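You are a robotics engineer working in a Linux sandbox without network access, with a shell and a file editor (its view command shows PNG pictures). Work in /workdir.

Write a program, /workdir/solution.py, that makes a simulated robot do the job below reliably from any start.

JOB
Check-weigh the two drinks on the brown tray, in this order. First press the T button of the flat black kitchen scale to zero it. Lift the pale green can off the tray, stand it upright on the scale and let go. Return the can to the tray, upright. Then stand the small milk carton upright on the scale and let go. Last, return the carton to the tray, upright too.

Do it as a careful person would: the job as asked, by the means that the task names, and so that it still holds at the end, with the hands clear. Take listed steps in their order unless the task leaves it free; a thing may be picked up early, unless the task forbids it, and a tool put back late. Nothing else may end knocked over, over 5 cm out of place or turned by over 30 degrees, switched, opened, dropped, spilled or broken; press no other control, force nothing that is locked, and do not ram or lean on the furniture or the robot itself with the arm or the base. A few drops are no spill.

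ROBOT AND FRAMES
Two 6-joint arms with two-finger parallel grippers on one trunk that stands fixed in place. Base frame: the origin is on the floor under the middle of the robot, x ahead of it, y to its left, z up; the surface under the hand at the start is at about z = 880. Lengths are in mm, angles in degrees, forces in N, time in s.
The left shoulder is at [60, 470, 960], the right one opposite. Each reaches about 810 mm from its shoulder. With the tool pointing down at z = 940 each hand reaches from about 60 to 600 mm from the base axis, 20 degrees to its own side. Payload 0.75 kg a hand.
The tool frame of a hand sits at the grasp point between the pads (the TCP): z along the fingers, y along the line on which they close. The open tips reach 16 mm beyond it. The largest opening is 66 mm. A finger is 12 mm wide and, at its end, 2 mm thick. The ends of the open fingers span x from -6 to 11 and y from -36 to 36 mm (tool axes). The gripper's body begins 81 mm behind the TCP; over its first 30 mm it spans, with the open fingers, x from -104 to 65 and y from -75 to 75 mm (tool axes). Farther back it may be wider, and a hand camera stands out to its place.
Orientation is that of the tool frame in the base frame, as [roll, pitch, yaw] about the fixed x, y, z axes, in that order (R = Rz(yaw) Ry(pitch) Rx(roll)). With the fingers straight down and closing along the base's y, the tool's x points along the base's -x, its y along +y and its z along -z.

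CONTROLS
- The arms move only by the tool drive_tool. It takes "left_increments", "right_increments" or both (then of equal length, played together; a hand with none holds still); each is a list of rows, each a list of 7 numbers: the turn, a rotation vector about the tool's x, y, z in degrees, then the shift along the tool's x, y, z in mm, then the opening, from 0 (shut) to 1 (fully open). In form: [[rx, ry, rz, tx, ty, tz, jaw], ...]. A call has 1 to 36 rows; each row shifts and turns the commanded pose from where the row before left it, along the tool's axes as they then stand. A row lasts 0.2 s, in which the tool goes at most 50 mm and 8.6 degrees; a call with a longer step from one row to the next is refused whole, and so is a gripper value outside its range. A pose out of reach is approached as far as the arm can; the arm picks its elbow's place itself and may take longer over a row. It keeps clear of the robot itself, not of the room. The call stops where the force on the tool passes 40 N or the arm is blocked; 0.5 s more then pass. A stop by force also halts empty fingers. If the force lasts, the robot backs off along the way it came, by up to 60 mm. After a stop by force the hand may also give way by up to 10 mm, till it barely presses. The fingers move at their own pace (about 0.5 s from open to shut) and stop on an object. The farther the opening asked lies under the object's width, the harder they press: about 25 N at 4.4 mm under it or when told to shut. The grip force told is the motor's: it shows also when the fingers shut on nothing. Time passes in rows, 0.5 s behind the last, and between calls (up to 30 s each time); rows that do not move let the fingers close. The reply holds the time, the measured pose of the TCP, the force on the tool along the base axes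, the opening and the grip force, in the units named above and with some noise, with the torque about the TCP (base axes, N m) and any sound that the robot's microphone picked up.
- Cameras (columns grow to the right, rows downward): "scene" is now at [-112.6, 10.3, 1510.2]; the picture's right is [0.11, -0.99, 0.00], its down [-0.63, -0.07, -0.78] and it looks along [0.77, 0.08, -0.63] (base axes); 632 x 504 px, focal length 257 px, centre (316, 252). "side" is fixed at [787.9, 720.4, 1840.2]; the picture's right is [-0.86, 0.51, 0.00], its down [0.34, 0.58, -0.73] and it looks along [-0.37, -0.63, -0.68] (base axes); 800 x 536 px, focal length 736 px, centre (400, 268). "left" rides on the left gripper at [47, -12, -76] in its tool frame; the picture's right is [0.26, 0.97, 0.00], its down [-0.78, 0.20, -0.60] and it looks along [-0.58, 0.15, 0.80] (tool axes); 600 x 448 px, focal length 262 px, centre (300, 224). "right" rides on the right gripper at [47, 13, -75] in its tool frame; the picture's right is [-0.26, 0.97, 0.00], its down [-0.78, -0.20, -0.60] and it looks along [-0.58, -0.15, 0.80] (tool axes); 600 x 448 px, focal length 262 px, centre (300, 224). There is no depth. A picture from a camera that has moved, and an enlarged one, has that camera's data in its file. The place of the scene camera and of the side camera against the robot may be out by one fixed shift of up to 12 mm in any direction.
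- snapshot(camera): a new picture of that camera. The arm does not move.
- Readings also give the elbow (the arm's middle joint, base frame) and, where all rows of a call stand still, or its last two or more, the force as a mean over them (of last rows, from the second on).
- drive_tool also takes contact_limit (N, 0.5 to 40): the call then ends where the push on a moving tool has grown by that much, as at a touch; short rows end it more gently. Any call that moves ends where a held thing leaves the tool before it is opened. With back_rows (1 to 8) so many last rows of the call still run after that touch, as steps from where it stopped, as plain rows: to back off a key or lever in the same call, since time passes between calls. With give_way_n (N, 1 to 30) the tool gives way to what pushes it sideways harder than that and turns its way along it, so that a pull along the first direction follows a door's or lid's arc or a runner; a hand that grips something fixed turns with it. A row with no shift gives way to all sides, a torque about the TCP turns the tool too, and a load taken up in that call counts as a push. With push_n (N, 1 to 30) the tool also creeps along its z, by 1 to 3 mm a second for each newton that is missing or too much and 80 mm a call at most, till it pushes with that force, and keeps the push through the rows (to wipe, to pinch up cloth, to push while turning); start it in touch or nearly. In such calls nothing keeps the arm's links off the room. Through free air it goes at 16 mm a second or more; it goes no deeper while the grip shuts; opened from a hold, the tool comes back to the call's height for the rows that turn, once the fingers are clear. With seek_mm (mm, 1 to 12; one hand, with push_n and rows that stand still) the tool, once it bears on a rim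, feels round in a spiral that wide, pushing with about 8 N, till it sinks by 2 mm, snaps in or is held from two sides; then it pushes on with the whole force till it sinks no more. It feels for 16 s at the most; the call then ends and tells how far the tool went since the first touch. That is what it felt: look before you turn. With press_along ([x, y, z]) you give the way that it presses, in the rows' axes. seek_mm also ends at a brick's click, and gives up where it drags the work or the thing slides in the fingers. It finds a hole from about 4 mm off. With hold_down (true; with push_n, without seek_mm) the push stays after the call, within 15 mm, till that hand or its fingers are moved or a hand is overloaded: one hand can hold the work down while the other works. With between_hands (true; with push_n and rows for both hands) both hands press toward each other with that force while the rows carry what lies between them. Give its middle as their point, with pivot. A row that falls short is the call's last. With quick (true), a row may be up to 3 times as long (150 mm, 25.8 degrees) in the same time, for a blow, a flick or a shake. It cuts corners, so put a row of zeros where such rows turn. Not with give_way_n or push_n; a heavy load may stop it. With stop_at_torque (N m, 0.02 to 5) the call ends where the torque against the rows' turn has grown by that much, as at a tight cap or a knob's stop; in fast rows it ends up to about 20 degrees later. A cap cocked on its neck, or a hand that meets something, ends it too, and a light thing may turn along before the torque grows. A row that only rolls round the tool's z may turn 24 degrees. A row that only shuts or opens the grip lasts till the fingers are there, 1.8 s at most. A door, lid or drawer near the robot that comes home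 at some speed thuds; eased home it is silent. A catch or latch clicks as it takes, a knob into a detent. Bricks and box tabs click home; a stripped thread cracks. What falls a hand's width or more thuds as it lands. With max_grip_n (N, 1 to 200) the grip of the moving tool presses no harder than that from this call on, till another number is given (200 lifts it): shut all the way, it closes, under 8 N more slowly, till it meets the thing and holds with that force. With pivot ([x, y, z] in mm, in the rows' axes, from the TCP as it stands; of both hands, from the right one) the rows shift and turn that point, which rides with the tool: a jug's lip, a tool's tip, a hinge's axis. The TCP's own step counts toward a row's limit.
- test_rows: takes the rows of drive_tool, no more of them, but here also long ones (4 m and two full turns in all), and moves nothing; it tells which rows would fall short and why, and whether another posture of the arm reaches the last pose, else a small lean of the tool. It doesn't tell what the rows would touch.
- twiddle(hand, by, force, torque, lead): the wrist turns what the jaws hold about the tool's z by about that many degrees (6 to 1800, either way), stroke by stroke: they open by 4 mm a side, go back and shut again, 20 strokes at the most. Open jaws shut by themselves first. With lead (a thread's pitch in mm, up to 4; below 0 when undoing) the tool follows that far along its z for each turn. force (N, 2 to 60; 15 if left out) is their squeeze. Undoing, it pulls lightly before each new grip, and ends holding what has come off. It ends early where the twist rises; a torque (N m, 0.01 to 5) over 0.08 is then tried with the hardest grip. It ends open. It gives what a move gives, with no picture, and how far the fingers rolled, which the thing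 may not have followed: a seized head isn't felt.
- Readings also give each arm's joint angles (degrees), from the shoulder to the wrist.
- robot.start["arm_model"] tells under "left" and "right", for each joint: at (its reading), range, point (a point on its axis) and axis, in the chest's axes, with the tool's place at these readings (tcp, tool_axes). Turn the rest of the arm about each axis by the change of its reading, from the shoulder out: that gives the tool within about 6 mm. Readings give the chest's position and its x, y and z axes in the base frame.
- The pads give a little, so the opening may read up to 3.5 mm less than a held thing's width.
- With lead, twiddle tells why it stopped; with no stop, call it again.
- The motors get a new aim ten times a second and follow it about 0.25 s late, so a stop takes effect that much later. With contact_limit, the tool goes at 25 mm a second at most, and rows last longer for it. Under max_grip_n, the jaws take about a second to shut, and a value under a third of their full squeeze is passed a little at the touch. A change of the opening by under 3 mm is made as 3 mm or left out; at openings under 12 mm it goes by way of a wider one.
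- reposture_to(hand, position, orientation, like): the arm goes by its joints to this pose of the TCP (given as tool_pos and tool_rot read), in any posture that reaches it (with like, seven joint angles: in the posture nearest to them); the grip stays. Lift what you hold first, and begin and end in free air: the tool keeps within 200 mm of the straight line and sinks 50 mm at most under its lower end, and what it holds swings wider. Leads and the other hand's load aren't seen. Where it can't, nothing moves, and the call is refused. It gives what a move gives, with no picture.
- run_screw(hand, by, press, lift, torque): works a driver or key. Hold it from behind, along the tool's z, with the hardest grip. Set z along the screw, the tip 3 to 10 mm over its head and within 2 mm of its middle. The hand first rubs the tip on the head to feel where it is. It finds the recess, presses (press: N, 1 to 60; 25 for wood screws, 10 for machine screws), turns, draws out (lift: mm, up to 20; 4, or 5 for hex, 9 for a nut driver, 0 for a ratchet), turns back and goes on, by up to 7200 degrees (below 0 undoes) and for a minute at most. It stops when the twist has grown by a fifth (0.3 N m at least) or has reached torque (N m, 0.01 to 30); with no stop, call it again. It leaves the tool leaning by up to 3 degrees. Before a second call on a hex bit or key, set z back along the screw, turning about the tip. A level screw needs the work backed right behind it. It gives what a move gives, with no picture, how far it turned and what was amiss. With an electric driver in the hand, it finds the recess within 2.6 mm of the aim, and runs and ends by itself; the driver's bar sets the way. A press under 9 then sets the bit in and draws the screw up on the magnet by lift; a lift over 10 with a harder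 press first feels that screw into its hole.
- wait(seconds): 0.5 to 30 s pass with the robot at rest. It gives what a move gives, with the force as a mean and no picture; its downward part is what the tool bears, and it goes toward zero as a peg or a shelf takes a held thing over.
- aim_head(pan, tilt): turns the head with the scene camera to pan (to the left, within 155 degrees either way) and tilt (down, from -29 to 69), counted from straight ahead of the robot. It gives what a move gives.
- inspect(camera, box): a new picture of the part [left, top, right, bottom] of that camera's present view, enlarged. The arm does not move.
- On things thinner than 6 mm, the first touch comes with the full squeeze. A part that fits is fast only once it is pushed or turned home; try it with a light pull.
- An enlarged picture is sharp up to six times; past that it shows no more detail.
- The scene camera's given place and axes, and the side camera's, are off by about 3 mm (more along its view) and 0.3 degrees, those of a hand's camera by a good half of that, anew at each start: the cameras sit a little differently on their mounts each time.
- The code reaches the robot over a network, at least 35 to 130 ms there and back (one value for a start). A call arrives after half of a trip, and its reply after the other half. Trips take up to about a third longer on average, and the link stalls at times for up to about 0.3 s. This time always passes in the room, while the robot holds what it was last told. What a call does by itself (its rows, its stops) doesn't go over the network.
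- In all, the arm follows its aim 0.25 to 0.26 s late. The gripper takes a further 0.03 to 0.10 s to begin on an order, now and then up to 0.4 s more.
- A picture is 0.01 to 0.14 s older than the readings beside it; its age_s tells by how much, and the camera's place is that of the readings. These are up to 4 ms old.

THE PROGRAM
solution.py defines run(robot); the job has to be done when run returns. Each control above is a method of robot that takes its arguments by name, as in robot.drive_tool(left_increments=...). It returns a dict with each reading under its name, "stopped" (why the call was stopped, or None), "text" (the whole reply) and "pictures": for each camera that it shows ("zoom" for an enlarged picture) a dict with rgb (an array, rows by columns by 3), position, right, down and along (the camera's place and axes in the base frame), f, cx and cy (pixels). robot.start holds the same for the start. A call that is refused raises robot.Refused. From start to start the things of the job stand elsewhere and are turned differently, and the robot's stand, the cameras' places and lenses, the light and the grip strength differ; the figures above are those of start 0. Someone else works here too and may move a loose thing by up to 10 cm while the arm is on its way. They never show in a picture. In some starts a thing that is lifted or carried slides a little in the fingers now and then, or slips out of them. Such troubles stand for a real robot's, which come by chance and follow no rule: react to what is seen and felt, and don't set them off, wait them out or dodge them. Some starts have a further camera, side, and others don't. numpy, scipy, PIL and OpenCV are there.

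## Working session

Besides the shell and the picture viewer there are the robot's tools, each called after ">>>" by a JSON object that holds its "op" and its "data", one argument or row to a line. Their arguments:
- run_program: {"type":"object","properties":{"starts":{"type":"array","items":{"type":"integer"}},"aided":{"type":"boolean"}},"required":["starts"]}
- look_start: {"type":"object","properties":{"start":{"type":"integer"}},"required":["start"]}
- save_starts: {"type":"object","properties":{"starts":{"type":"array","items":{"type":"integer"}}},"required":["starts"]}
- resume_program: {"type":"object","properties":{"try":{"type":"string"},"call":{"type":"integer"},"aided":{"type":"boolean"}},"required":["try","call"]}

Start 0 reads:
time: 0.0
left_tool_pos: [272.7, 99.9, 1119.5]
left_tool_rot: [179.6, -0.1, -179.9]
left_ft_force: [-1.1, -0.7, 0.5]
left_torque: [0.03, -0.02, -0.02]
left_gripper_width: 66.0
left_finger_force: 0.1
left_joint angles: [60.1, 16.4, 0.0, 56.5, 0.0, 107.6, 60.2]
left_elbow: [131.0, 347.1, 1231.0]
right_tool_pos: [269.4, -108.4, 1120.9]
right_tool_rot: [-179.4, -0.4, 180.0]
right_ft_force: [-0.7, -0.1, -0.1]
right_torque: [0.0, -0.03, -0.01]
right_gripper_width: 66.0
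right_finger_force: 0.1
right_joint angles: [59.9, 14.5, 0.0, 59.1, 0.0, 107.2, 59.9]
right_elbow: [126.0, -355.0, 1236.0]
chest position: [-0.0, 0.1, 960.0]
chest axes: [[1.0, 0.0, 0.0], [0.0, 1.0, 0.0], [0.0, 0.0, 1.0]]
head pan, tilt: [6.2, 39.0]
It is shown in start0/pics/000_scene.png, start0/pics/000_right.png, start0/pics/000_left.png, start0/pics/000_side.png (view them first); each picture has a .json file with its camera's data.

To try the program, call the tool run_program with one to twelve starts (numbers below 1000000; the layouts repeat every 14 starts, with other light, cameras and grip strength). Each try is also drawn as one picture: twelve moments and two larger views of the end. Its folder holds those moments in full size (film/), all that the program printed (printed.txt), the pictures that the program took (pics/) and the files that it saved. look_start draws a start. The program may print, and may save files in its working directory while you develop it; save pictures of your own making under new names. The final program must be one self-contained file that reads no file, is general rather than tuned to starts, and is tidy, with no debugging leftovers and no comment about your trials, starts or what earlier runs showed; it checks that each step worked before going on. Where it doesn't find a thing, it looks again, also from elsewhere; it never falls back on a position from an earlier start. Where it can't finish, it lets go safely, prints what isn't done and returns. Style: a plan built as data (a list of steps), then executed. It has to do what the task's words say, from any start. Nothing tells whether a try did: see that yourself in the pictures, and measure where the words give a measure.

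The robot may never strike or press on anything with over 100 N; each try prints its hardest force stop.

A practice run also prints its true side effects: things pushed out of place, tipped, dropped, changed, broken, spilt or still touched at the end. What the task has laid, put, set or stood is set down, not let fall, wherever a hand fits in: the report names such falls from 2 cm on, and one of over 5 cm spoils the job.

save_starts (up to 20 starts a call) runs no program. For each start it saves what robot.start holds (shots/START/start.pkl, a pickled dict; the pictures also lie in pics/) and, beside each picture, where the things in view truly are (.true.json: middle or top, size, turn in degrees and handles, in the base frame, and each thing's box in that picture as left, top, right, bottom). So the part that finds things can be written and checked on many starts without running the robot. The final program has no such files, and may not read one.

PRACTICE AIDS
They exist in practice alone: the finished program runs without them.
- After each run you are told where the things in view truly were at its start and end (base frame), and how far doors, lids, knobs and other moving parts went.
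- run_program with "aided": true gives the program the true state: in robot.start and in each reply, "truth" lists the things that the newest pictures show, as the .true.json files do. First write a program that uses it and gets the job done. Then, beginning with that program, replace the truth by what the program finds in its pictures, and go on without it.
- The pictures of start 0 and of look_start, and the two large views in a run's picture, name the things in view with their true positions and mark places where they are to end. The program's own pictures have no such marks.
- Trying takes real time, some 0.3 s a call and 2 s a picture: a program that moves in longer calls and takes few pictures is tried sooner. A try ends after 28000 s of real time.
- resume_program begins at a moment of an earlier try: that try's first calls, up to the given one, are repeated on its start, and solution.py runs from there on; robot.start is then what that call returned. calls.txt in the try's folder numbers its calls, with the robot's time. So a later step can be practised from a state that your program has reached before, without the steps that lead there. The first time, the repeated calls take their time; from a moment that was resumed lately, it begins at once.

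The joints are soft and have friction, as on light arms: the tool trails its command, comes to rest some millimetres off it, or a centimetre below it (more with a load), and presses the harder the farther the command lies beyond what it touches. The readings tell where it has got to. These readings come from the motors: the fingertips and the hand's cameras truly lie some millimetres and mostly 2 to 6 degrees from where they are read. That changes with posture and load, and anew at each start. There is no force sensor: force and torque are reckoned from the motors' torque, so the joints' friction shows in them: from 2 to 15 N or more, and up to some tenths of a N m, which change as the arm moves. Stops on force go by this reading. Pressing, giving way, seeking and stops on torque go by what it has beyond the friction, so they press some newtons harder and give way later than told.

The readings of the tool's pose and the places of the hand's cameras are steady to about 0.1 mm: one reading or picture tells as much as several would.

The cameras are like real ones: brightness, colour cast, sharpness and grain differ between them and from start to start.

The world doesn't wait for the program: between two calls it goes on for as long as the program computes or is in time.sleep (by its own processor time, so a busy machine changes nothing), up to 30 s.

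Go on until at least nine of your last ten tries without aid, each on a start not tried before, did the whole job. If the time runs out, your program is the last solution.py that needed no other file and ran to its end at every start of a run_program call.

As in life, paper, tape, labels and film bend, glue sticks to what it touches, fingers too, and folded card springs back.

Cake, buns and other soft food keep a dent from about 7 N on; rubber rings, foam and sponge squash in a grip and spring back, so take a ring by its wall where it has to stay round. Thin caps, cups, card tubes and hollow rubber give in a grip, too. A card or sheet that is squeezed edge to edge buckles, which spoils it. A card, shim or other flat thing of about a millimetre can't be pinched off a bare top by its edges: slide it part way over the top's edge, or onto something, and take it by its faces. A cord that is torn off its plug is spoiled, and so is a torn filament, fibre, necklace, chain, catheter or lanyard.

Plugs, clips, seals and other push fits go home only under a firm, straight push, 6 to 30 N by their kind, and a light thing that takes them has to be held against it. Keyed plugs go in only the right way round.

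```bash
cd /workdir; ls -laR . | head -50; cat start0/pics/*.json; nproc; python3 -V; pip list 2>/dev/null
```

```text
.:
total 16
drwxr-xr-x  4 agent agent 4096 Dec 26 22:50 .
drwxr-xr-x 22 root  root  4096 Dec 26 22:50 ..
drwxr-xr-x  2 agent agent 4096 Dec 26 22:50 pics
drwxr-xr-x  3 agent agent 4096 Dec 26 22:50 start0

./pics:
total 8
drwxr-xr-x 2 agent agent 4096 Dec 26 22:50 .
drwxr-xr-x 4 agent agent 4096 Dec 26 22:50 ..

./start0:
total 12
drwxr-xr-x 3 agent agent 4096 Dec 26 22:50 .
drwxr-xr-x 4 agent agent 4096 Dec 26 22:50 ..
drwxr-xr-x 2 agent agent 4096 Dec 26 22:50 pics

./start0/pics:
total 1952
drwxr-xr-x 2 agent agent   4096 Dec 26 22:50 .
drwxr-xr-x 3 agent agent   4096 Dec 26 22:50 ..
-rw-r--r-- 1 agent agent    195 Jan  1  1970 000_left.json
-rw-r--r-- 1 agent agent 319054 Jan  1  1970 000_left.png
-rw-r--r-- 1 agent agent    197 Jan  1  1970 000_right.json
-rw-r--r-- 1 agent agent 396125 Jan  1  1970 000_right.png
-rw-r--r-- 1 agent agent    196 Jan  1  1970 000_scene.json
-rw-r--r-- 1 agent agent 505209 Jan  1  1970 000_scene.png
-rw-r--r-- 1 agent agent    192 Jan  1  1970 000_side.json
-rw-r--r-- 1 agent agent 748712 Jan  1  1970 000_side.png
{"position": [225.9, 86.9, 1193.8], "right": [-0.2588, 0.9659, 0.0066], "down": [0.7771, 0.2042, 0.5954], "along": [0.5738, 0.1593, -0.8034], "f": 261.7, "cx": 300.0, "cy": 224.0, "age_s": 0.028}{"position": [223.0, -95.5, 1196.2], "right": [0.2539, 0.9672, -0.0133], "down": [0.7802, -0.1966, 0.5938], "along": [0.5717, -0.161, -0.8045], "f": 261.7, "cx": 300.0, "cy": 224.0, "age_s": 0.043}{"position": [-112.6, 10.3, 1510.2], "right": [0.1083, -0.9941, 0.0], "down": [-0.6257, -0.0682, -0.7771], "along": [0.7725, 0.0842, -0.6294], "f": 256.7, "cx": 316.0, "cy": 252.0, "age_s": 0.042}{"position": [787.9, 720.4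, 1840.2], "right": [-0.8609, 0.5088, 0.0], "down": [0.345, 0.5837, -0.735], "along": [-0.374, -0.6328, -0.678], "f": 736.3, "cx": 400.0, "cy": 268.0, "age_s": 0.041}2
Python 3.13.15
```

View /workdir/start0/pics/000_scene.png

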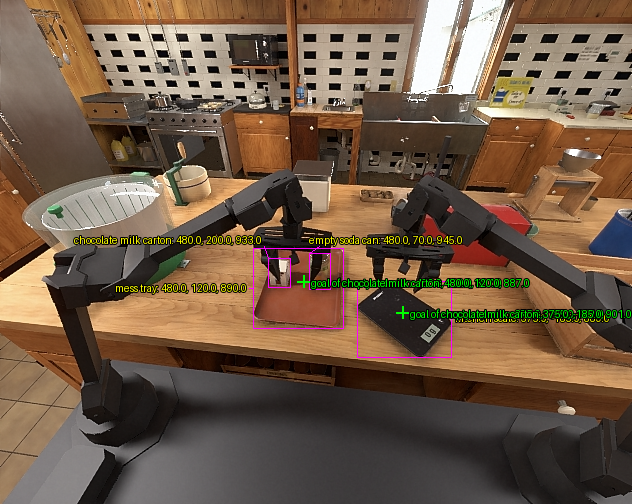

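View /workdir/start0/pics/000_right.png

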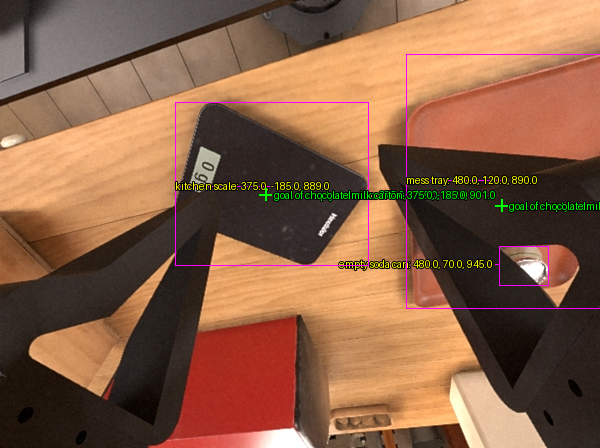

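View /workdir/start0/pics/000_left.png

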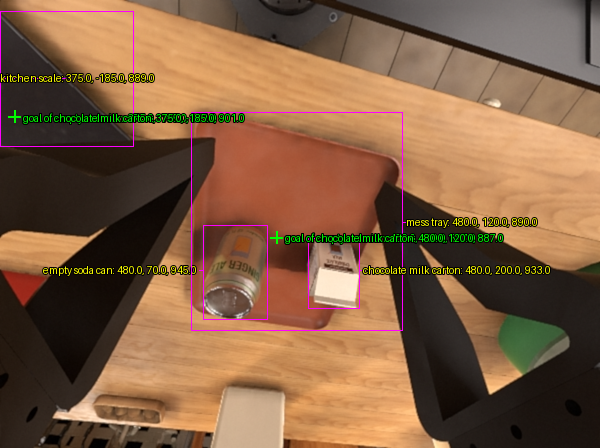

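View /workdir/start0/pics/000_side.png

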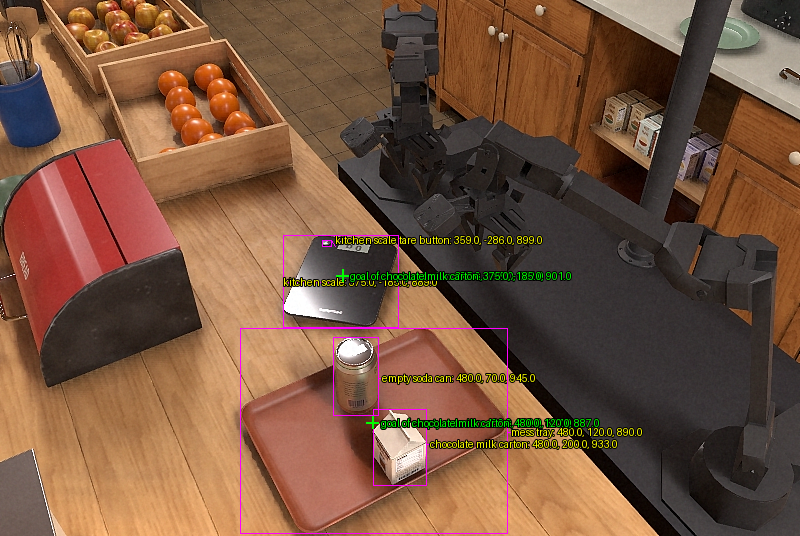

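>>> {"op": "save_starts", "data": {
  "starts": [0,1,2,3,4,5,6,7,8,9,10,11,12,13,14,15,16,17,18,19]
}}

```text
shots/0: start.pkl, pics/000_scene.true.json, pics/000_right.true.json, pics/000_left.true.json, pics/000_side.true.json
shots/1: start.pkl, pics/000_scene.true.json, pics/000_right.true.json, pics/000_left.true.json, pics/000_side.true.json
shots/2: start.pkl, pics/000_scene.true.json, pics/000_right.true.json, pics/000_left.true.json, pics/000_side.true.json
shots/3: start.pkl, pics/000_scene.true.json, pics/000_right.true.json, pics/000_left.true.json, pics/000_side.true.json
shots/4: start.pkl, pics/000_scene.true.json, pics/000_right.true.json, pics/000_left.true.json, pics/000_side.true.json
shots/5: start.pkl, pics/000_scene.true.json, pics/000_right.true.json, pics/000_left.true.json, pics/000_side.true.json
shots/6: start.pkl, pics/000_scene.true.json, pics/000_right.true.json, pics/000_left.true.json, pics/000_side.true.json
shots/7: start.pkl, pics/000_scene.true.json, pics/000_right.true.json, pics/000_left.true.json, pics/000_side.true.json
shots/8: start.pkl, pics/000_scene.true.json, pics/000_right.true.json, pics/000_left.true.json, pics/000_side.true.json
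shots/9: start.pkl, pics/000_scene.true.json, pics/000_right.true.json, pics/000_left.true.json, pics/000_side.true.json
shots/10: start.pkl, pics/000_scene.true.json, pics/000_right.true.json, pics/000_left.true.json, pics/000_side.true.json
shots/11: start.pkl, pics/000_scene.true.json, pics/000_right.true.json, pics/000_left.true.json, pics/000_side.true.json
shots/12: start.pkl, pics/000_scene.true.json, pics/000_right.true.json, pics/000_left.true.json, pics/000_side.true.json
shots/13: start.pkl, pics/000_scene.true.json, pics/000_right.true.json, pics/000_left.true.json, pics/000_side.true.json
shots/14: start.pkl, pics/000_scene.true.json, pics/000_right.true.json, pics/000_left.true.json, pics/000_side.true.json
shots/15: start.pkl, pics/000_scene.true.json, pics/000_right.true.json, pics/000_left.true.json, pics/000_side.true.json
shots/16: start.pkl, pics/000_scene.true.json, pics/000_right.true.json, pics/000_left.true.json, pics/000_side.true.json
shots/17: start.pkl, pics/000_scene.true.json, pics/000_right.true.json, pics/000_left.true.json, pics/000_side.true.json
shots/18: start.pkl, pics/000_scene.true.json, pics/000_right.true.json, pics/000_left.true.json, pics/000_side.true.json
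shots/19: start.pkl, pics/000_scene.true.json, pics/000_right.true.json, pics/000_left.true.json, pics/000_side.true.json
```

```bash
cd /workdir; ls shots/0 shots/0/pics; cat shots/0/pics/000_side.true.json; echo; python3 -c "
import pickle, numpy as np
s=pickle.load(open('shots/0/start.pkl','rb'))
for k,v in s.items():
    if k=='pictures':
        for c,p in v.items():
            print(c,{a:(b.shape if a=='rgb' else b) for a,b in p.items()})
    else: print(k,repr(v))
"
python3 -c "import cv2, scipy, numpy, PIL; print(cv2.__version__, scipy.__version__, numpy.__version__, PIL.__version__)"; python3 -c "import matplotlib" ; python3 -c "import torch"; python3 -c "import sklearn"; free -g
```

```text
shots/0:
pics
start.pkl

shots/0/pics:
000_left.json
000_left.png
000_left.true.json
000_right.json
000_right.png
000_right.true.json
000_scene.json
000_scene.png
000_scene.true.json
000_side.json
000_side.png
000_side.true.json
{"time_s": 0.0, "things": [{"name": "kitchen scale tare button", "centre": [359.0, -286.0, 899.0], "handles": [[359.0, -286.0, 901.0]], "moves": "slides", "axis": [0.0, 0.0, -1.0], "now": -0.0, "shut_open": [0.0, 2.0], "box": [322, 240, 331, 246]}, {"name": "empty soda can", "centre": [480.0, 70.0, 945.0], "size": [66.0, 66.0, 122.0], "yaw": -90.0, "tilt": 0, "foot_top_z": [884.0, 1006.0], "box": [333, 337, 378, 415]}, {"name": "kitchen scale", "centre": [375.0, -185.0, 889.0], "size": [170.0, 220.0, 18.0], "yaw": -42.0, "tilt": 0, "foot_top_z": [880.0, 898.0], "box": [283, 235, 398, 327]}, {"name": "mess tray", "centre": [480.0, 120.0, 890.0], "size": [350.0, 250.0, 20.0], "yaw": 0.0, "tilt": 0, "foot_top_z": [880.0, 900.0], "box": [240, 328, 507, 533]}, {"name": "chocolate milk carton", "centre": [480.0, 200.0, 933.0], "size": [57.0, 57.0, 98.0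], "yaw": -90.0, "tilt": 0, "foot_top_z": [884.0, 982.0], "box": [373, 409, 426, 485]}]}
stopped None
text 'time: 0.0\nleft_tool_pos: [272.7, 99.9, 1119.5]\nleft_tool_rot: [179.6, -0.1, -179.9]\nleft_ft_force: [-1.1, -0.7, 0.5]\nleft_torque: [0.03, -0.02, -0.02]\nleft_gripper_width: 66.0\nleft_finger_force: 0.1\nleft_joint angles: [60.1, 16.4, 0.0, 56.5, 0.0, 107.6, 60.2]\nleft_elbow: [131.0, 347.1, 1231.0]\nright_tool_pos: [269.4, -108.4, 1120.9]\nright_tool_rot: [-179.4, -0.4, 180.0]\nright_ft_force: [-0.7, -0.1, -0.1]\nright_torque: [0.0, -0.03, -0.01]\nright_gripper_width: 66.0\nright_finger_force: 0.1\nright_joint angles: [59.9, 14.5, 0.0, 59.1, 0.0, 107.2, 59.9]\nright_elbow: [126.0, -355.0, 1236.0]\nchest position: [-0.0, 0.1, 960.0]\nchest axes: [[1.0, 0.0, 0.0], [0.0, 1.0, 0.0], [0.0, 0.0, 1.0]]\nhead pan, tilt: [6.2, 39.0]'
time 0.0
left_tool_pos [272.7, 99.9, 1119.5]
left_tool_rot [179.6, -0.1, -179.9]
left_ft_force [-1.1, -0.7, 0.5]
left_torque [0.03, -0.02, -0.02]
left_gripper_width 66.0
left_finger_force 0.1
left_joint angles [60.1, 16.4, 0.0, 56.5, 0.0, 107.6, 60.2]
left_elbow [131.0, 347.1, 1231.0]
right_tool_pos [269.4, -108.4, 1120.9]
right_tool_rot [-179.4, -0.4, 180.0]
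right_ft_force [-0.7, -0.1, -0.1]
right_torque [0.0, -0.03, -0.01]
right_gripper_width 66.0
right_finger_force 0.1
right_joint angles [59.9, 14.5, 0.0, 59.1, 0.0, 107.2, 59.9]
right_elbow [126.0, -355.0, 1236.0]
chest position [-0.0, 0.1, 960.0]
chest axes [[1.0, 0.0, 0.0], [0.0, 1.0, 0.0], [0.0, 0.0, 1.0]]
head pan, tilt [6.2, 39.0]
scene {'position': array([-112.6,   10.3, 1510.2]), 'right': array([ 0.1083, -0.9941,  0.    ]), 'down': array([-0.6257, -0.0682, -0.7771]), 'along': array([ 0.7725,  0.0842, -0.6294]), 'f': 256.7, 'cx': 316.0, 'cy': 252.0, 'age_s': 0.042, 'rgb': (504, 632, 3)}
right {'position': array([ 223. ,  -95.5, 1196.2]), 'right': array([ 0.2539,  0.9672, -0.0133]), 'down': array([ 0.7802, -0.1966,  0.5938]), 'along': array([ 0.5717, -0.161 , -0.8045]), 'f': 261.7, 'cx': 300.0, 'cy': 224.0, 'age_s': 0.043, 'rgb': (448, 600, 3)}
left {'position': array([ 225.9,   86.9, 1193.8]), 'right': array([-0.2588,  0.9659,  0.0066]), 'down': array([0.7771, 0.2042, 0.5954]), 'along': array([ 0.5738,  0.1593, -0.8034]), 'f': 261.7, 'cx': 300.0, 'cy': 224.0, 'age_s': 0.028, 'rgb': (448, 600, 3)}
side {'position': array([ 787.9,  720.4, 1840.2]), 'right': array([-0.8609,  0.5088,  0.    ]), 'down': array([ 0.345 ,  0.5837, -0.735 ]), 'along': array([-0.374 , -0.6328, -0.678 ]), 'f': 736.3, 'cx': 400.0, 'cy': 268.0, 'age_s': 0.041, 'rgb': (536, 800, 3)}
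arm_model {'left': {'at': [60.14, 16.37, 0.0, 56.53, -0.05, 107.56, 60.15], 'range': [[-175.0, 175.0], [-104.0, 70.0], [0.0, 0.0], [2.0, 178.0], [-175.0, 175.0], [-105.0, 126.0], [-175.0, 175.0]], 'point': [[60.0, 470.0, -48.0], [60.0, 470.0, 0.0], [60.0, 470.0, 0.0], [130.5, 347.1, 271.1], [225.7, 181.3, 329.9], [273.3, 98.4, 359.3], [272.9, 99.2, 254.5]], 'axis': [[0.0, 0.0, -1.0], [0.8673, 0.4978, 0.0], [0.0, 0.0, 0.0], [0.8673, 0.4978, 0.0], [-0.4758, 0.8289, -0.2941], [0.8672, 0.498, 0.0008], [0.0033, -0.0073, 1.0]], 'slides': [False, False, False, False, False, False, False], 'tcp': [272.7, 99.9, 159.5], 'tool_axes': [[-1.0, -0.0012, 0.0025], [-0.0012, 1.0, 0.0073], [-0.0025, 0.0073, -1.0]]}, 'right': {'at': [59.92, 14.45, 0.0, 59.13, 0.04, 107.16, 59.85], 'range': [[-175.0, 175.0], [-104.0, 70.0], [0.0, 0.0], [2.0, 178.0], [-175.0, 175.0], [-105.0, 126.0], [-175.0, 175.0]], 'point': [[60.0, -470.0, -48.1], [60.0, -470.0, 0.0], [60.0, -470.0, 0.0], [126.4, -355.3, 275.6], [222.6, -189.3, 332.2], [270.6, -106.3, 360.5], [269.9, -107.4, 255.7]], 'axis': [[0.0, 0.0, 1.0], [-0.8653, 0.5012, 0.0], [0.0, 0.0, 0.0], [-0.8653, 0.5012, 0.0], [0.4807, 0.8301, 0.2827], [-0.8654, 0.501, 0.0006], [-0.007, -0.0109, -0.9999]], 'slides': [False, False, False, False, False, False, False], 'tcp': [269.3, -108.5, 160.7], 'tool_axes': [[-1.0, -0.0006, 0.0062], [-0.0006, 0.9999, -0.0109], [-0.0062, -0.0109, -0.9999]]}}
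4.12.0 1.16.1 2.3.5 12.3.0
               total        used        free      shared  buff/cache   available
Mem:               3           0           3           0           0           3
Swap:              0           0           0Traceback (most recent call last):
  File "<string>", line 1, in <module>
    import matplotlib
ModuleNotFoundError: No module named 'matplotlib'
Traceback (most recent call last):
  File "<string>", line 1, in <module>
    import torch
ModuleNotFoundError: No module named 'torch'
Traceback (most recent call last):
  File "<string>", line 1, in <module>
    import sklearn
ModuleNotFoundError: No module named 'sklearn'
```

```bash
cd /workdir; cat > dump.py <<'E'
import pickle, json, glob, numpy as np, sys
for i in range(20):
    s=pickle.load(open(f'shots/{i}/start.pkl','rb'))
    T={}
    for f in glob.glob(f'shots/{i}/pics/*.true.json'):
        d=json.load(open(f))
        for t in (d if isinstance(d,list) else d['things']):
            T[t['name']]=t
    print(i, list(s['pictures']), s['left_tool_pos'], s['right_tool_pos'], s['chest position'], s['pictures']['scene']['position'], s['pictures']['scene']['f'],s['pictures']['left']['f'])
    for k,t in T.items(): print('    ',{a:b for a,b in t.items() if a!='box'})
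E
python3 dump.py
```

```text
0 ['scene', 'right', 'left', 'side'] [272.7, 99.9, 1119.5] [269.4, -108.4, 1120.9] [-0.0, 0.1, 960.0] [-112.6   10.3 1510.2] 256.7 261.7
     {'name': 'kitchen scale tare button', 'centre': [359.0, -286.0, 899.0], 'handles': [[359.0, -286.0, 901.0]], 'moves': 'slides', 'axis': [0.0, 0.0, -1.0], 'now': -0.0, 'shut_open': [0.0, 2.0]}
     {'name': 'empty soda can', 'centre': [480.0, 70.0, 945.0], 'size': [66.0, 66.0, 122.0], 'yaw': -90.0, 'tilt': 0, 'foot_top_z': [884.0, 1006.0]}
     {'name': 'kitchen scale', 'centre': [375.0, -185.0, 889.0], 'size': [170.0, 220.0, 18.0], 'yaw': -42.0, 'tilt': 0, 'foot_top_z': [880.0, 898.0]}
     {'name': 'mess tray', 'centre': [480.0, 120.0, 890.0], 'size': [350.0, 250.0, 20.0], 'yaw': 0.0, 'tilt': 0, 'foot_top_z': [880.0, 900.0]}
     {'name': 'chocolate milk carton', 'centre': [480.0, 200.0, 933.0], 'size': [57.0, 57.0, 98.0], 'yaw': -90.0, 'tilt': 0, 'foot_top_z': [884.0, 982.0]}
1 ['scene', 'right', 'left', 'side'] [271.5, 104.2, 1120.0] [337.2, -708.1, 1084.2] [0.1, 0.1, 960.0] [-125.5   -7.7 1489.2] 271.2 261.7
     {'name': 'kitchen scale tare button', 'centre': [436.0, -251.0, 899.0], 'handles': [[436.0, -251.0, 901.0]], 'moves': 'slides', 'axis': [0.0, 0.0, -1.0], 'now': -0.0, 'shut_open': [0.0, 2.0]}
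     {'name': 'empty soda can', 'centre': [480.0, 120.0, 945.0], 'size': [66.0, 66.0, 122.0], 'yaw': -90.0, 'tilt': 0, 'foot_top_z': [884.0, 1006.0]}
     {'name': 'kitchen scale', 'centre': [374.0, -170.0, 889.0], 'size': [170.0, 220.0, 18.0], 'yaw': 5.0, 'tilt': 0, 'foot_top_z': [880.0, 898.0]}
     {'name': 'mess tray', 'centre': [480.0, 170.0, 890.0], 'size': [350.0, 250.0, 20.0], 'yaw': 0.0, 'tilt': 0, 'foot_top_z': [880.0, 900.0]}
     {'name': 'chocolate milk carton', 'centre': [480.0, 250.0, 933.0], 'size': [57.0, 57.0, 98.0], 'yaw': -90.0, 'tilt': 0, 'foot_top_z': [884.0, 982.0]}
     {'name': 'orange', 'centre': [340.0, -941.0, 921.0], 'size': [74.0, 74.0, 70.0], 'yaw': -107.0, 'tilt': 25, 'foot_top_z': [870.0, 972.0]}
     {'name': 'orange crate', 'centre': [440.0, -770.0, 935.0], 'size': [460.0, 320.0, 110.0], 'yaw': -94.0, 'tilt': 0, 'foot_top_z': [880.0, 990.0]}
2 ['scene', 'right', 'left', 'side'] [275.7, 91.8, 1096.3] [331.2, -714.6, 1084.4] [0.1, -0.0, 960.1] [-124.    10.3 1491.5] 292.1 261.7
     {'name': 'kitchen scale tare button', 'centre': [543.0, -273.0, 899.0], 'handles': [[543.0, -273.0, 901.0]], 'moves': 'slides', 'axis': [0.0, 0.0, -1.0], 'now': -0.0, 'shut_open': [0.0, 2.0]}
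     {'name': 'empty soda can', 'centre': [480.0, 120.0, 945.0], 'size': [66.0, 66.0, 122.0], 'yaw': -90.0, 'tilt': 0, 'foot_top_z': [884.0, 1006.0]}
     {'name': 'kitchen scale', 'centre': [477.0, -195.0, 889.0], 'size': [170.0, 220.0, 18.0], 'yaw': 8.0, 'tilt': 0, 'foot_top_z': [880.0, 898.0]}
     {'name': 'mess tray', 'centre': [480.0, 170.0, 890.0], 'size': [350.0, 250.0, 20.0], 'yaw': 0.0, 'tilt': 0, 'foot_top_z': [880.0, 900.0]}
     {'name': 'chocolate milk carton', 'centre': [480.0, 250.0, 933.0], 'size': [57.0, 57.0, 98.0], 'yaw': -90.0, 'tilt': 0, 'foot_top_z': [884.0, 982.0]}
     {'name': 'orange', 'centre': [543.0, -617.0, 921.0], 'size': [74.0, 74.0, 70.0], 'yaw': 125.0, 'tilt': 20, 'foot_top_z': [871.0, 970.0]}
     {'name': 'orange crate', 'centre': [440.0, -770.0, 935.0], 'size': [460.0, 320.0, 110.0], 'yaw': -94.0, 'tilt': 0, 'foot_top_z': [880.0, 990.0]}
3 ['scene', 'right', 'left', 'side'] [281.7, 71.4, 1095.8] [305.9, -178.7, 1096.6] [-0.1, 0.0, 960.0] [-119.7    2.5 1496.8] 252.8 261.7
     {'name': 'kitchen scale tare button', 'centre': [463.0, -124.0, 899.0], 'handles': [[463.0, -124.0, 901.0]], 'moves': 'slides', 'axis': [0.0, 0.0, -1.0], 'now': -0.0, 'shut_open': [0.0, 2.0]}
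     {'name': 'empty soda can', 'centre': [480.0, 20.0, 945.0], 'size': [66.0, 66.0, 122.0], 'yaw': -90.0, 'tilt': 0, 'foot_top_z': [884.0, 1006.0]}
     {'name': 'kitchen scale', 'centre': [384.0, -189.0, 889.0], 'size': [170.0, 220.0, 18.0], 'yaw': 97.0, 'tilt': 0, 'foot_top_z': [880.0, 898.0]}
     {'name': 'mess tray', 'centre': [480.0, 70.0, 890.0], 'size': [350.0, 250.0, 20.0], 'yaw': 0.0, 'tilt': 0, 'foot_top_z': [880.0, 900.0]}
     {'name': 'chocolate milk carton', 'centre': [480.0, 150.0, 933.0], 'size': [57.0, 57.0, 98.0], 'yaw': -90.0, 'tilt': 0, 'foot_top_z': [884.0, 982.0]}
4 ['scene', 'right', 'left', 'side'] [314.8, 163.3, 1096.7] [278.0, -84.3, 1094.8] [0.1, -0.1, 960.0] [-115.1    6.  1504.5] 256.1 261.7
     {'name': 'kitchen scale tare button', 'centre': [345.0, -69.0, 899.0], 'handles': [[345.0, -69.0, 901.0]], 'moves': 'slides', 'axis': [0.0, 0.0, -1.0], 'now': -0.0, 'shut_open': [0.0, 2.0]}
     {'name': 'empty soda can', 'centre': [480.0, 120.0, 945.0], 'size': [66.0, 66.0, 122.0], 'yaw': -90.0, 'tilt': 0, 'foot_top_z': [884.0, 1006.0]}
     {'name': 'kitchen scale', 'centre': [392.0, -160.0, 889.0], 'size': [170.0, 220.0, 18.0], 'yaw': 175.0, 'tilt': 0, 'foot_top_z': [880.0, 898.0]}
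     {'name': 'mess tray', 'centre': [480.0, 170.0, 890.0], 'size': [350.0, 250.0, 20.0], 'yaw': 0.0, 'tilt': 0, 'foot_top_z': [880.0, 900.0]}
     {'name': 'chocolate milk carton', 'centre': [480.0, 250.0, 933.0], 'size': [57.0, 57.0, 98.0], 'yaw': -90.0, 'tilt': 0, 'foot_top_z': [884.0, 982.0]}
5 ['scene', 'right', 'left', 'side'] [269.9, 106.1, 1095.9] [274.0, -95.4, 1095.4] [-0.1, 0.1, 960.0] [-120.6   16.  1497.6] 256.9 261.7
     {'name': 'kitchen scale tare button', 'centre': [357.0, -57.0, 899.0], 'handles': [[357.0, -57.0, 901.0]], 'moves': 'slides', 'axis': [0.0, 0.0, -1.0], 'now': -0.0, 'shut_open': [0.0, 2.0]}
     {'name': 'empty soda can', 'centre': [480.0, 70.0, 945.0], 'size': [66.0, 66.0, 122.0], 'yaw': -90.0, 'tilt': 0, 'foot_top_z': [884.0, 1006.0]}
     {'name': 'kitchen scale', 'centre': [413.0, -142.0, 889.0], 'size': [170.0, 220.0, 18.0], 'yaw': -179.0, 'tilt': 0, 'foot_top_z': [880.0, 898.0]}
     {'name': 'mess tray', 'centre': [480.0, 120.0, 890.0], 'size': [350.0, 250.0, 20.0], 'yaw': 0.0, 'tilt': 0, 'foot_top_z': [880.0, 900.0]}
     {'name': 'chocolate milk carton', 'centre': [480.0, 200.0, 933.0], 'size': [57.0, 57.0, 98.0], 'yaw': -90.0, 'tilt': 0, 'foot_top_z': [884.0, 982.0]}
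6 ['scene', 'right', 'left', 'side'] [265.5, 117.2, 1096.4] [272.1, -102.7, 1096.1] [0.0, -0.1, 959.9] [-1.2080e+02 -1.4000e+00  1.4949e+03] 284.0 261.7
     {'name': 'kitchen scale tare button', 'centre': [386.0, -205.0, 899.0], 'handles': [[386.0, -205.0, 901.0]], 'moves': 'slides', 'axis': [0.0, 0.0, -1.0], 'now': -0.0, 'shut_open': [0.0, 2.0]}
     {'name': 'empty soda can', 'centre': [530.0, 120.0, 945.0], 'size': [66.0, 66.0, 122.0], 'yaw': -90.0, 'tilt': 0, 'foot_top_z': [884.0, 1006.0]}
     {'name': 'kitchen scale', 'centre': [483.0, -172.0, 889.0], 'size': [170.0, 220.0, 18.0], 'yaw': -104.0, 'tilt': 0, 'foot_top_z': [880.0, 898.0]}
     {'name': 'mess tray', 'centre': [530.0, 170.0, 890.0], 'size': [350.0, 250.0, 20.0], 'yaw': 0.0, 'tilt': 0, 'foot_top_z': [880.0, 900.0]}
     {'name': 'chocolate milk carton', 'centre': [530.0, 250.0, 933.0], 'size': [57.0, 57.0, 98.0], 'yaw': -90.0, 'tilt': 0, 'foot_top_z': [884.0, 982.0]}
7 ['scene', 'right', 'left', 'side'] [266.6, 115.3, 1096.1] [309.6, -172.6, 1096.7] [-0.1, -0.0, 960.0] [-115.1  -11.7 1505.6] 290.0 261.7
     {'name': 'kitchen scale tare button', 'centre': [445.0, -100.0, 899.0], 'handles': [[445.0, -100.0, 901.0]], 'moves': 'slides', 'axis': [0.0, 0.0, -1.0], 'now': -0.0, 'shut_open': [0.0, 2.0]}
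     {'name': 'empty soda can', 'centre': [480.0, 20.0, 945.0], 'size': [66.0, 66.0, 122.0], 'yaw': -90.0, 'tilt': 0, 'foot_top_z': [884.0, 1006.0]}
     {'name': 'kitchen scale', 'centre': [478.0, -197.0, 889.0], 'size': [170.0, 220.0, 18.0], 'yaw': 166.0, 'tilt': 0, 'foot_top_z': [880.0, 898.0]}
     {'name': 'mess tray', 'centre': [480.0, 70.0, 890.0], 'size': [350.0, 250.0, 20.0], 'yaw': 0.0, 'tilt': 0, 'foot_top_z': [880.0, 900.0]}
     {'name': 'chocolate milk carton', 'centre': [480.0, 150.0, 933.0], 'size': [57.0, 57.0, 98.0], 'yaw': -90.0, 'tilt': 0, 'foot_top_z': [884.0, 982.0]}
8 ['scene', 'right', 'left', 'side'] [295.8, 196.1, 1097.3] [284.5, -57.6, 1095.5] [0.2, 0.0, 960.0] [-118.2   -7.8 1499.6] 313.5 261.7
     {'name': 'kitchen scale tare button', 'centre': [338.0, -125.0, 899.0], 'handles': [[338.0, -125.0, 901.0]], 'moves': 'slides', 'axis': [0.0, 0.0, -1.0], 'now': -0.0, 'shut_open': [0.0, 2.0]}
     {'name': 'empty soda can', 'centre': [480.0, 120.0, 945.0], 'size': [66.0, 66.0, 122.0], 'yaw': -90.0, 'tilt': 0, 'foot_top_z': [884.0, 1006.0]}
     {'name': 'kitchen scale', 'centre': [440.0, -114.0, 889.0], 'size': [170.0, 220.0, 18.0], 'yaw': -117.0, 'tilt': 0, 'foot_top_z': [880.0, 898.0]}
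     {'name': 'mess tray', 'centre': [480.0, 170.0, 890.0], 'size': [350.0, 250.0, 20.0], 'yaw': 0.0, 'tilt': 0, 'foot_top_z': [880.0, 900.0]}
     {'name': 'chocolate milk carton', 'centre': [480.0, 250.0, 933.0], 'size': [57.0, 57.0, 98.0], 'yaw': -90.0, 'tilt': 0, 'foot_top_z': [884.0, 982.0]}
9 ['scene', 'right', 'left', 'side'] [282.3, 69.5, 1095.7] [308.3, -175.2, 1096.4] [0.1, -0.0, 959.9] [-123.1  -23.2 1496.2] 254.0 261.7
     {'name': 'kitchen scale tare button', 'centre': [410.0, -365.0, 899.0], 'handles': [[410.0, -365.0, 901.0]], 'moves': 'slides', 'axis': [0.0, 0.0, -1.0], 'now': -0.0, 'shut_open': [0.0, 2.0]}
     {'name': 'empty soda can', 'centre': [480.0, 20.0, 945.0], 'size': [66.0, 66.0, 122.0], 'yaw': -90.0, 'tilt': 0, 'foot_top_z': [884.0, 1006.0]}
     {'name': 'kitchen scale', 'centre': [387.0, -265.0, 889.0], 'size': [170.0, 220.0, 18.0], 'yaw': -20.0, 'tilt': 0, 'foot_top_z': [880.0, 898.0]}
     {'name': 'mess tray', 'centre': [480.0, 70.0, 890.0], 'size': [350.0, 250.0, 20.0], 'yaw': 0.0, 'tilt': 0, 'foot_top_z': [880.0, 900.0]}
     {'name': 'chocolate milk carton', 'centre': [480.0, 150.0, 933.0], 'size': [57.0, 57.0, 98.0], 'yaw': -90.0, 'tilt': 0, 'foot_top_z': [884.0, 982.0]}
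10 ['scene', 'right', 'left', 'side'] [310.7, 170.4, 1096.5] [283.1, -66.6, 1095.7] [0.0, 0.0, 960.0] [-129.9   -6.7 1483.9] 269.9 261.7
     {'name': 'kitchen scale tare button', 'centre': [429.0, -57.0, 899.0], 'handles': [[429.0, -57.0, 901.0]], 'moves': 'slides', 'axis': [0.0, 0.0, -1.0], 'now': -0.0, 'shut_open': [0.0, 2.0]}
     {'name': 'empty soda can', 'centre': [480.0, 120.0, 945.0], 'size': [66.0, 66.0, 122.0], 'yaw': -90.0, 'tilt': 0, 'foot_top_z': [884.0, 1006.0]}
     {'name': 'kitchen scale', 'centre': [352.0, -124.0, 889.0], 'size': [170.0, 220.0, 18.0], 'yaw': 98.0, 'tilt': 0, 'foot_top_z': [880.0, 898.0]}
     {'name': 'mess tray', 'centre': [480.0, 170.0, 890.0], 'size': [350.0, 250.0, 20.0], 'yaw': 0.0, 'tilt': 0, 'foot_top_z': [880.0, 900.0]}
     {'name': 'chocolate milk carton', 'centre': [480.0, 250.0, 933.0], 'size': [57.0, 57.0, 98.0], 'yaw': -90.0, 'tilt': 0, 'foot_top_z': [884.0, 982.0]}
11 ['scene', 'right', 'left', 'side'] [314.0, 163.8, 1122.9] [270.8, -103.6, 1095.5] [-0.0, 0.2, 960.0] [-129.3   10.3 1485.1] 240.2 261.7
     {'name': 'kitchen scale tare button', 'centre': [393.0, -222.0, 899.0], 'handles': [[393.0, -222.0, 901.0]], 'moves': 'slides', 'axis': [0.0, 0.0, -1.0], 'now': -0.0, 'shut_open': [0.0, 2.0]}
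     {'name': 'empty soda can', 'centre': [480.0, 120.0, 945.0], 'size': [66.0, 66.0, 122.0], 'yaw': -90.0, 'tilt': 0, 'foot_top_z': [884.0, 1006.0]}
     {'name': 'kitchen scale', 'centre': [459.0, -144.0, 889.0], 'size': [170.0, 220.0, 18.0], 'yaw': -73.0, 'tilt': 0, 'foot_top_z': [880.0, 898.0]}
     {'name': 'mess tray', 'centre': [480.0, 170.0, 890.0], 'size': [350.0, 250.0, 20.0], 'yaw': 0.0, 'tilt': 0, 'foot_top_z': [880.0, 900.0]}
     {'name': 'chocolate milk carton', 'centre': [480.0, 250.0, 933.0], 'size': [57.0, 57.0, 98.0], 'yaw': -90.0, 'tilt': 0, 'foot_top_z': [884.0, 982.0]}
12 ['scene', 'right', 'left', 'side'] [269.8, 106.7, 1095.7] [334.6, -710.5, 1085.4] [0.1, -0.0, 960.0] [-115.5   10.  1504.4] 291.2 261.7
     {'name': 'kitchen scale tare button', 'centre': [557.0, -240.0, 899.0], 'handles': [[557.0, -240.0, 901.0]], 'moves': 'slides', 'axis': [0.0, 0.0, -1.0], 'now': -0.0, 'shut_open': [0.0, 2.0]}
     {'name': 'empty soda can', 'centre': [530.0, 120.0, 945.0], 'size': [66.0, 66.0, 122.0], 'yaw': -90.0, 'tilt': 0, 'foot_top_z': [884.0, 1006.0]}
     {'name': 'kitchen scale', 'centre': [472.0, -184.0, 889.0], 'size': [170.0, 220.0, 18.0], 'yaw': 24.0, 'tilt': 0, 'foot_top_z': [880.0, 898.0]}
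     {'name': 'mess tray', 'centre': [530.0, 170.0, 890.0], 'size': [350.0, 250.0, 20.0], 'yaw': 0.0, 'tilt': 0, 'foot_top_z': [880.0, 900.0]}
     {'name': 'chocolate milk carton', 'centre': [530.0, 250.0, 933.0], 'size': [57.0, 57.0, 98.0], 'yaw': -90.0, 'tilt': 0, 'foot_top_z': [884.0, 982.0]}
     {'name': 'orange', 'centre': [592.0, -617.0, 921.0], 'size': [74.0, 74.0, 70.0], 'yaw': 125.0, 'tilt': 20, 'foot_top_z': [871.0, 970.0]}
     {'name': 'orange crate', 'centre': [490.0, -770.0, 935.0], 'size': [460.0, 320.0, 110.0], 'yaw': -94.0, 'tilt': 0, 'foot_top_z': [880.0, 990.0]}
13 ['scene', 'right', 'left', 'side'] [273.6, 96.7, 1095.3] [306.6, -177.7, 1127.0] [0.0, 0.0, 960.0] [-118.1  -14.7 1501.1] 315.2 261.7
     {'name': 'kitchen scale tare button', 'centre': [340.0, -243.0, 899.0], 'handles': [[340.0, -243.0, 901.0]], 'moves': 'slides', 'axis': [0.0, 0.0, -1.0], 'now': -0.0, 'shut_open': [0.0, 2.0]}
     {'name': 'empty soda can', 'centre': [480.0, 20.0, 945.0], 'size': [66.0, 66.0, 122.0], 'yaw': -90.0, 'tilt': 0, 'foot_top_z': [884.0, 1006.0]}
     {'name': 'kitchen scale', 'centre': [442.0, -252.0, 889.0], 'size': [170.0, 220.0, 18.0], 'yaw': -128.0, 'tilt': 0, 'foot_top_z': [880.0, 898.0]}
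     {'name': 'mess tray', 'centre': [480.0, 70.0, 890.0], 'size': [350.0, 250.0, 20.0], 'yaw': 0.0, 'tilt': 0, 'foot_top_z': [880.0, 900.0]}
     {'name': 'chocolate milk carton', 'centre': [480.0, 150.0, 933.0], 'size': [57.0, 57.0, 98.0], 'yaw': -90.0, 'tilt': 0, 'foot_top_z': [884.0, 982.0]}
14 ['scene', 'right', 'left', 'side'] [274.2, 95.8, 1096.9] [264.3, -120.0, 1122.3] [0.0, -0.0, 959.9] [-129.7   -9.3 1484.5] 270.8 261.7
     {'name': 'kitchen scale tare button', 'centre': [358.0, -286.0, 899.0], 'handles': [[358.0, -286.0, 901.0]], 'moves': 'slides', 'axis': [0.0, 0.0, -1.0], 'now': -0.0, 'shut_open': [0.0, 2.0]}
     {'name': 'empty soda can', 'centre': [480.0, 70.0, 945.0], 'size': [66.0, 66.0, 122.0], 'yaw': -90.0, 'tilt': 0, 'foot_top_z': [884.0, 1006.0]}
     {'name': 'kitchen scale', 'centre': [375.0, -185.0, 889.0], 'size': [170.0, 220.0, 18.0], 'yaw': -42.0, 'tilt': 0, 'foot_top_z': [880.0, 898.0]}
     {'name': 'mess tray', 'centre': [480.0, 120.0, 890.0], 'size': [350.0, 250.0, 20.0], 'yaw': 0.0, 'tilt': 0, 'foot_top_z': [880.0, 900.0]}
     {'name': 'chocolate milk carton', 'centre': [480.0, 200.0, 933.0], 'size': [57.0, 57.0, 98.0], 'yaw': -90.0, 'tilt': 0, 'foot_top_z': [884.0, 982.0]}
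15 ['scene', 'right', 'left', 'side'] [260.6, 127.9, 1096.2] [337.4, -708.0, 1084.4] [0.1, 0.0, 960.0] [-118.    -1.8 1499.3] 242.7 261.7
     {'name': 'kitchen scale tare button', 'centre': [436.0, -251.0, 899.0], 'handles': [[436.0, -251.0, 901.0]], 'moves': 'slides', 'axis': [0.0, 0.0, -1.0], 'now': -0.0, 'shut_open': [0.0, 2.0]}
     {'name': 'empty soda can', 'centre': [480.0, 120.0, 945.0], 'size': [66.0, 66.0, 122.0], 'yaw': -90.0, 'tilt': 0, 'foot_top_z': [884.0, 1006.0]}
     {'name': 'kitchen scale', 'centre': [374.0, -170.0, 889.0], 'size': [170.0, 220.0, 18.0], 'yaw': 5.0, 'tilt': 0, 'foot_top_z': [880.0, 898.0]}
     {'name': 'mess tray', 'centre': [480.0, 170.0, 890.0], 'size': [350.0, 250.0, 20.0], 'yaw': 0.0, 'tilt': 0, 'foot_top_z': [880.0, 900.0]}
     {'name': 'chocolate milk carton', 'centre': [480.0, 250.0, 933.0], 'size': [57.0, 57.0, 98.0], 'yaw': -90.0, 'tilt': 0, 'foot_top_z': [884.0, 982.0]}
     {'name': 'orange', 'centre': [340.0, -941.0, 921.0], 'size': [74.0, 74.0, 70.0], 'yaw': -107.0, 'tilt': 25, 'foot_top_z': [870.0, 972.0]}
     {'name': 'orange crate', 'centre': [440.0, -770.0, 935.0], 'size': [460.0, 320.0, 110.0], 'yaw': -94.0, 'tilt': 0, 'foot_top_z': [880.0, 990.0]}
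16 ['scene', 'right', 'left', 'side'] [274.6, 94.2, 1096.0] [331.0, -714.9, 1084.6] [0.2, 0.1, 959.9] [-122.6  -13.6 1494. ] 239.1 261.7
     {'name': 'kitchen scale tare button', 'centre': [543.0, -273.0, 899.0], 'handles': [[543.0, -273.0, 901.0]], 'moves': 'slides', 'axis': [0.0, 0.0, -1.0], 'now': -0.0, 'shut_open': [0.0, 2.0]}
     {'name': 'empty soda can', 'centre': [480.0, 120.0, 945.0], 'size': [66.0, 66.0, 122.0], 'yaw': -90.0, 'tilt': 0, 'foot_top_z': [884.0, 1006.0]}
     {'name': 'kitchen scale', 'centre': [477.0, -195.0, 889.0], 'size': [170.0, 220.0, 18.0], 'yaw': 8.0, 'tilt': 0, 'foot_top_z': [880.0, 898.0]}
     {'name': 'mess tray', 'centre': [480.0, 170.0, 890.0], 'size': [350.0, 250.0, 20.0], 'yaw': 0.0, 'tilt': 0, 'foot_top_z': [880.0, 900.0]}
     {'name': 'chocolate milk carton', 'centre': [480.0, 250.0, 933.0], 'size': [57.0, 57.0, 98.0], 'yaw': -90.0, 'tilt': 0, 'foot_top_z': [884.0, 982.0]}
     {'name': 'orange', 'centre': [542.0, -617.0, 921.0], 'size': [74.0, 74.0, 70.0], 'yaw': 125.0, 'tilt': 20, 'foot_top_z': [871.0, 970.0]}
     {'name': 'orange crate', 'centre': [440.0, -770.0, 935.0], 'size': [460.0, 320.0, 110.0], 'yaw': -94.0, 'tilt': 0, 'foot_top_z': [880.0, 990.0]}
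17 ['scene', 'right', 'left', 'side'] [278.0, 83.3, 1095.9] [311.9, -734.8, 1081.9] [-0.0, 0.1, 959.9] [-1.176e+02  1.200e+00  1.500e+03] 271.2 261.7
     {'name': 'kitchen scale tare button', 'centre': [463.0, -124.0, 899.0], 'handles': [[463.0, -124.0, 901.0]], 'moves': 'slides', 'axis': [0.0, 0.0, -1.0], 'now': -0.0, 'shut_open': [0.0, 2.0]}
     {'name': 'empty soda can', 'centre': [480.0, 20.0, 945.0], 'size': [66.0, 66.0, 122.0], 'yaw': -90.0, 'tilt': 0, 'foot_top_z': [884.0, 1006.0]}
     {'name': 'kitchen scale', 'centre': [384.0, -189.0, 889.0], 'size': [170.0, 220.0, 18.0], 'yaw': 97.0, 'tilt': 0, 'foot_top_z': [880.0, 898.0]}
     {'name': 'mess tray', 'centre': [480.0, 70.0, 890.0], 'size': [350.0, 250.0, 20.0], 'yaw': 0.0, 'tilt': 0, 'foot_top_z': [880.0, 900.0]}
     {'name': 'chocolate milk carton', 'centre': [480.0, 150.0, 933.0], 'size': [57.0, 57.0, 98.0], 'yaw': -90.0, 'tilt': 0, 'foot_top_z': [884.0, 982.0]}
     {'name': 'orange', 'centre': [340.0, -1040.0, 921.0], 'size': [74.0, 74.0, 70.0], 'yaw': -107.0, 'tilt': 25, 'foot_top_z': [870.0, 972.0]}
     {'name': 'orange crate', 'centre': [440.0, -870.0, 935.0], 'size': [460.0, 320.0, 110.0], 'yaw': -94.0, 'tilt': 0, 'foot_top_z': [880.0, 990.0]}
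18 ['scene', 'right', 'left', 'side'] [293.7, 198.7, 1097.1] [279.6, -77.5, 1094.6] [-0.2, 0.1, 959.9] [-120.7    4.9 1495.2] 320.0 261.7
     {'name': 'kitchen scale tare button', 'centre': [345.0, -69.0, 899.0], 'handles': [[345.0, -69.0, 901.0]], 'moves': 'slides', 'axis': [0.0, 0.0, -1.0], 'now': -0.0, 'shut_open': [0.0, 2.0]}
     {'name': 'empty soda can', 'centre': [480.0, 120.0, 945.0], 'size': [66.0, 66.0, 122.0], 'yaw': -90.0, 'tilt': 0, 'foot_top_z': [884.0, 1006.0]}
     {'name': 'kitchen scale', 'centre': [392.0, -160.0, 889.0], 'size': [170.0, 220.0, 18.0], 'yaw': 175.0, 'tilt': 0, 'foot_top_z': [880.0, 898.0]}
     {'name': 'mess tray', 'centre': [480.0, 170.0, 890.0], 'size': [350.0, 250.0, 20.0], 'yaw': 0.0, 'tilt': 0, 'foot_top_z': [880.0, 900.0]}
     {'name': 'chocolate milk carton', 'centre': [480.0, 250.0, 933.0], 'size': [57.0, 57.0, 98.0], 'yaw': -90.0, 'tilt': 0, 'foot_top_z': [884.0, 982.0]}
19 ['scene', 'right', 'left', 'side'] [264.4, 120.0, 1096.2] [278.6, -80.7, 1095.3] [0.0, -0.0, 960.0] [-127.2  -16.8 1488.9] 238.4 261.7
     {'name': 'kitchen scale tare button', 'centre': [357.0, -57.0, 899.0], 'handles': [[357.0, -57.0, 901.0]], 'moves': 'slides', 'axis': [0.0, 0.0, -1.0], 'now': -0.0, 'shut_open': [0.0, 2.0]}
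     {'name': 'empty soda can', 'centre': [480.0, 70.0, 945.0], 'size': [66.0, 66.0, 122.0], 'yaw': -90.0, 'tilt': 0, 'foot_top_z': [884.0, 1006.0]}
     {'name': 'kitchen scale', 'centre': [413.0, -142.0, 889.0], 'size': [170.0, 220.0, 18.0], 'yaw': -179.0, 'tilt': 0, 'foot_top_z': [880.0, 898.0]}
     {'name': 'mess tray', 'centre': [480.0, 120.0, 890.0], 'size': [350.0, 250.0, 20.0], 'yaw': 0.0, 'tilt': 0, 'foot_top_z': [880.0, 900.0]}
     {'name': 'chocolate milk carton', 'centre': [480.0, 200.0, 933.0], 'size': [57.0, 57.0, 98.0], 'yaw': -90.0, 'tilt': 0, 'foot_top_z': [884.0, 982.0]}
```

```bash
cd /workdir; mkdir -p v; cat > mont.py <<'E'
import sys, cv2, numpy as np
def mont(ims, cols, out, scale=1.0, labels=None):
    ims=[cv2.resize(i,None,fx=scale,fy=scale,interpolation=cv2.INTER_AREA if scale<1 else cv2.INTER_CUBIC) for i in ims]
    h=max(i.shape[0] for i in ims); w=max(i.shape[1] for i in ims)
    rows=(len(ims)+cols-1)//cols
    M=np.zeros((rows*h,cols*w,3),np.uint8)
    for k,i in enumerate(ims):
        r,c=divmod(k,cols); M[r*h:r*h+i.shape[0],c*w:c*w+i.shape[1]]=i
        if labels: cv2.putText(M,str(labels[k]),(c*w+4,r*h+16),0,0.55,(0,255,255),2)
    cv2.imwrite(out,M)
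if __name__=='__main__':
    out=sys.argv[1]; cols=int(sys.argv[2]); sc=float(sys.argv[3]); fs=sys.argv[4:]
    mont([cv2.imread(f) for f in fs],cols,out,sc,[f.replace('/pics','').replace('.png','')[-24:] for f in fs])
E
python3 mont.py v/a.png 3 0.9 shots/{1,2,3,4,5,6,7,8,9}/pics/000_scene.png; python3 mont.py v/b.png 3 0.7 shots/{1,2,3,4,5,6,7,8,9}/pics/000_side.png;  python3 mont.py v/c.png 3 0.9 shots/{0,3,4,5,6,7,8,9,10}/pics/000_right.png
```

```text
(no output)
```

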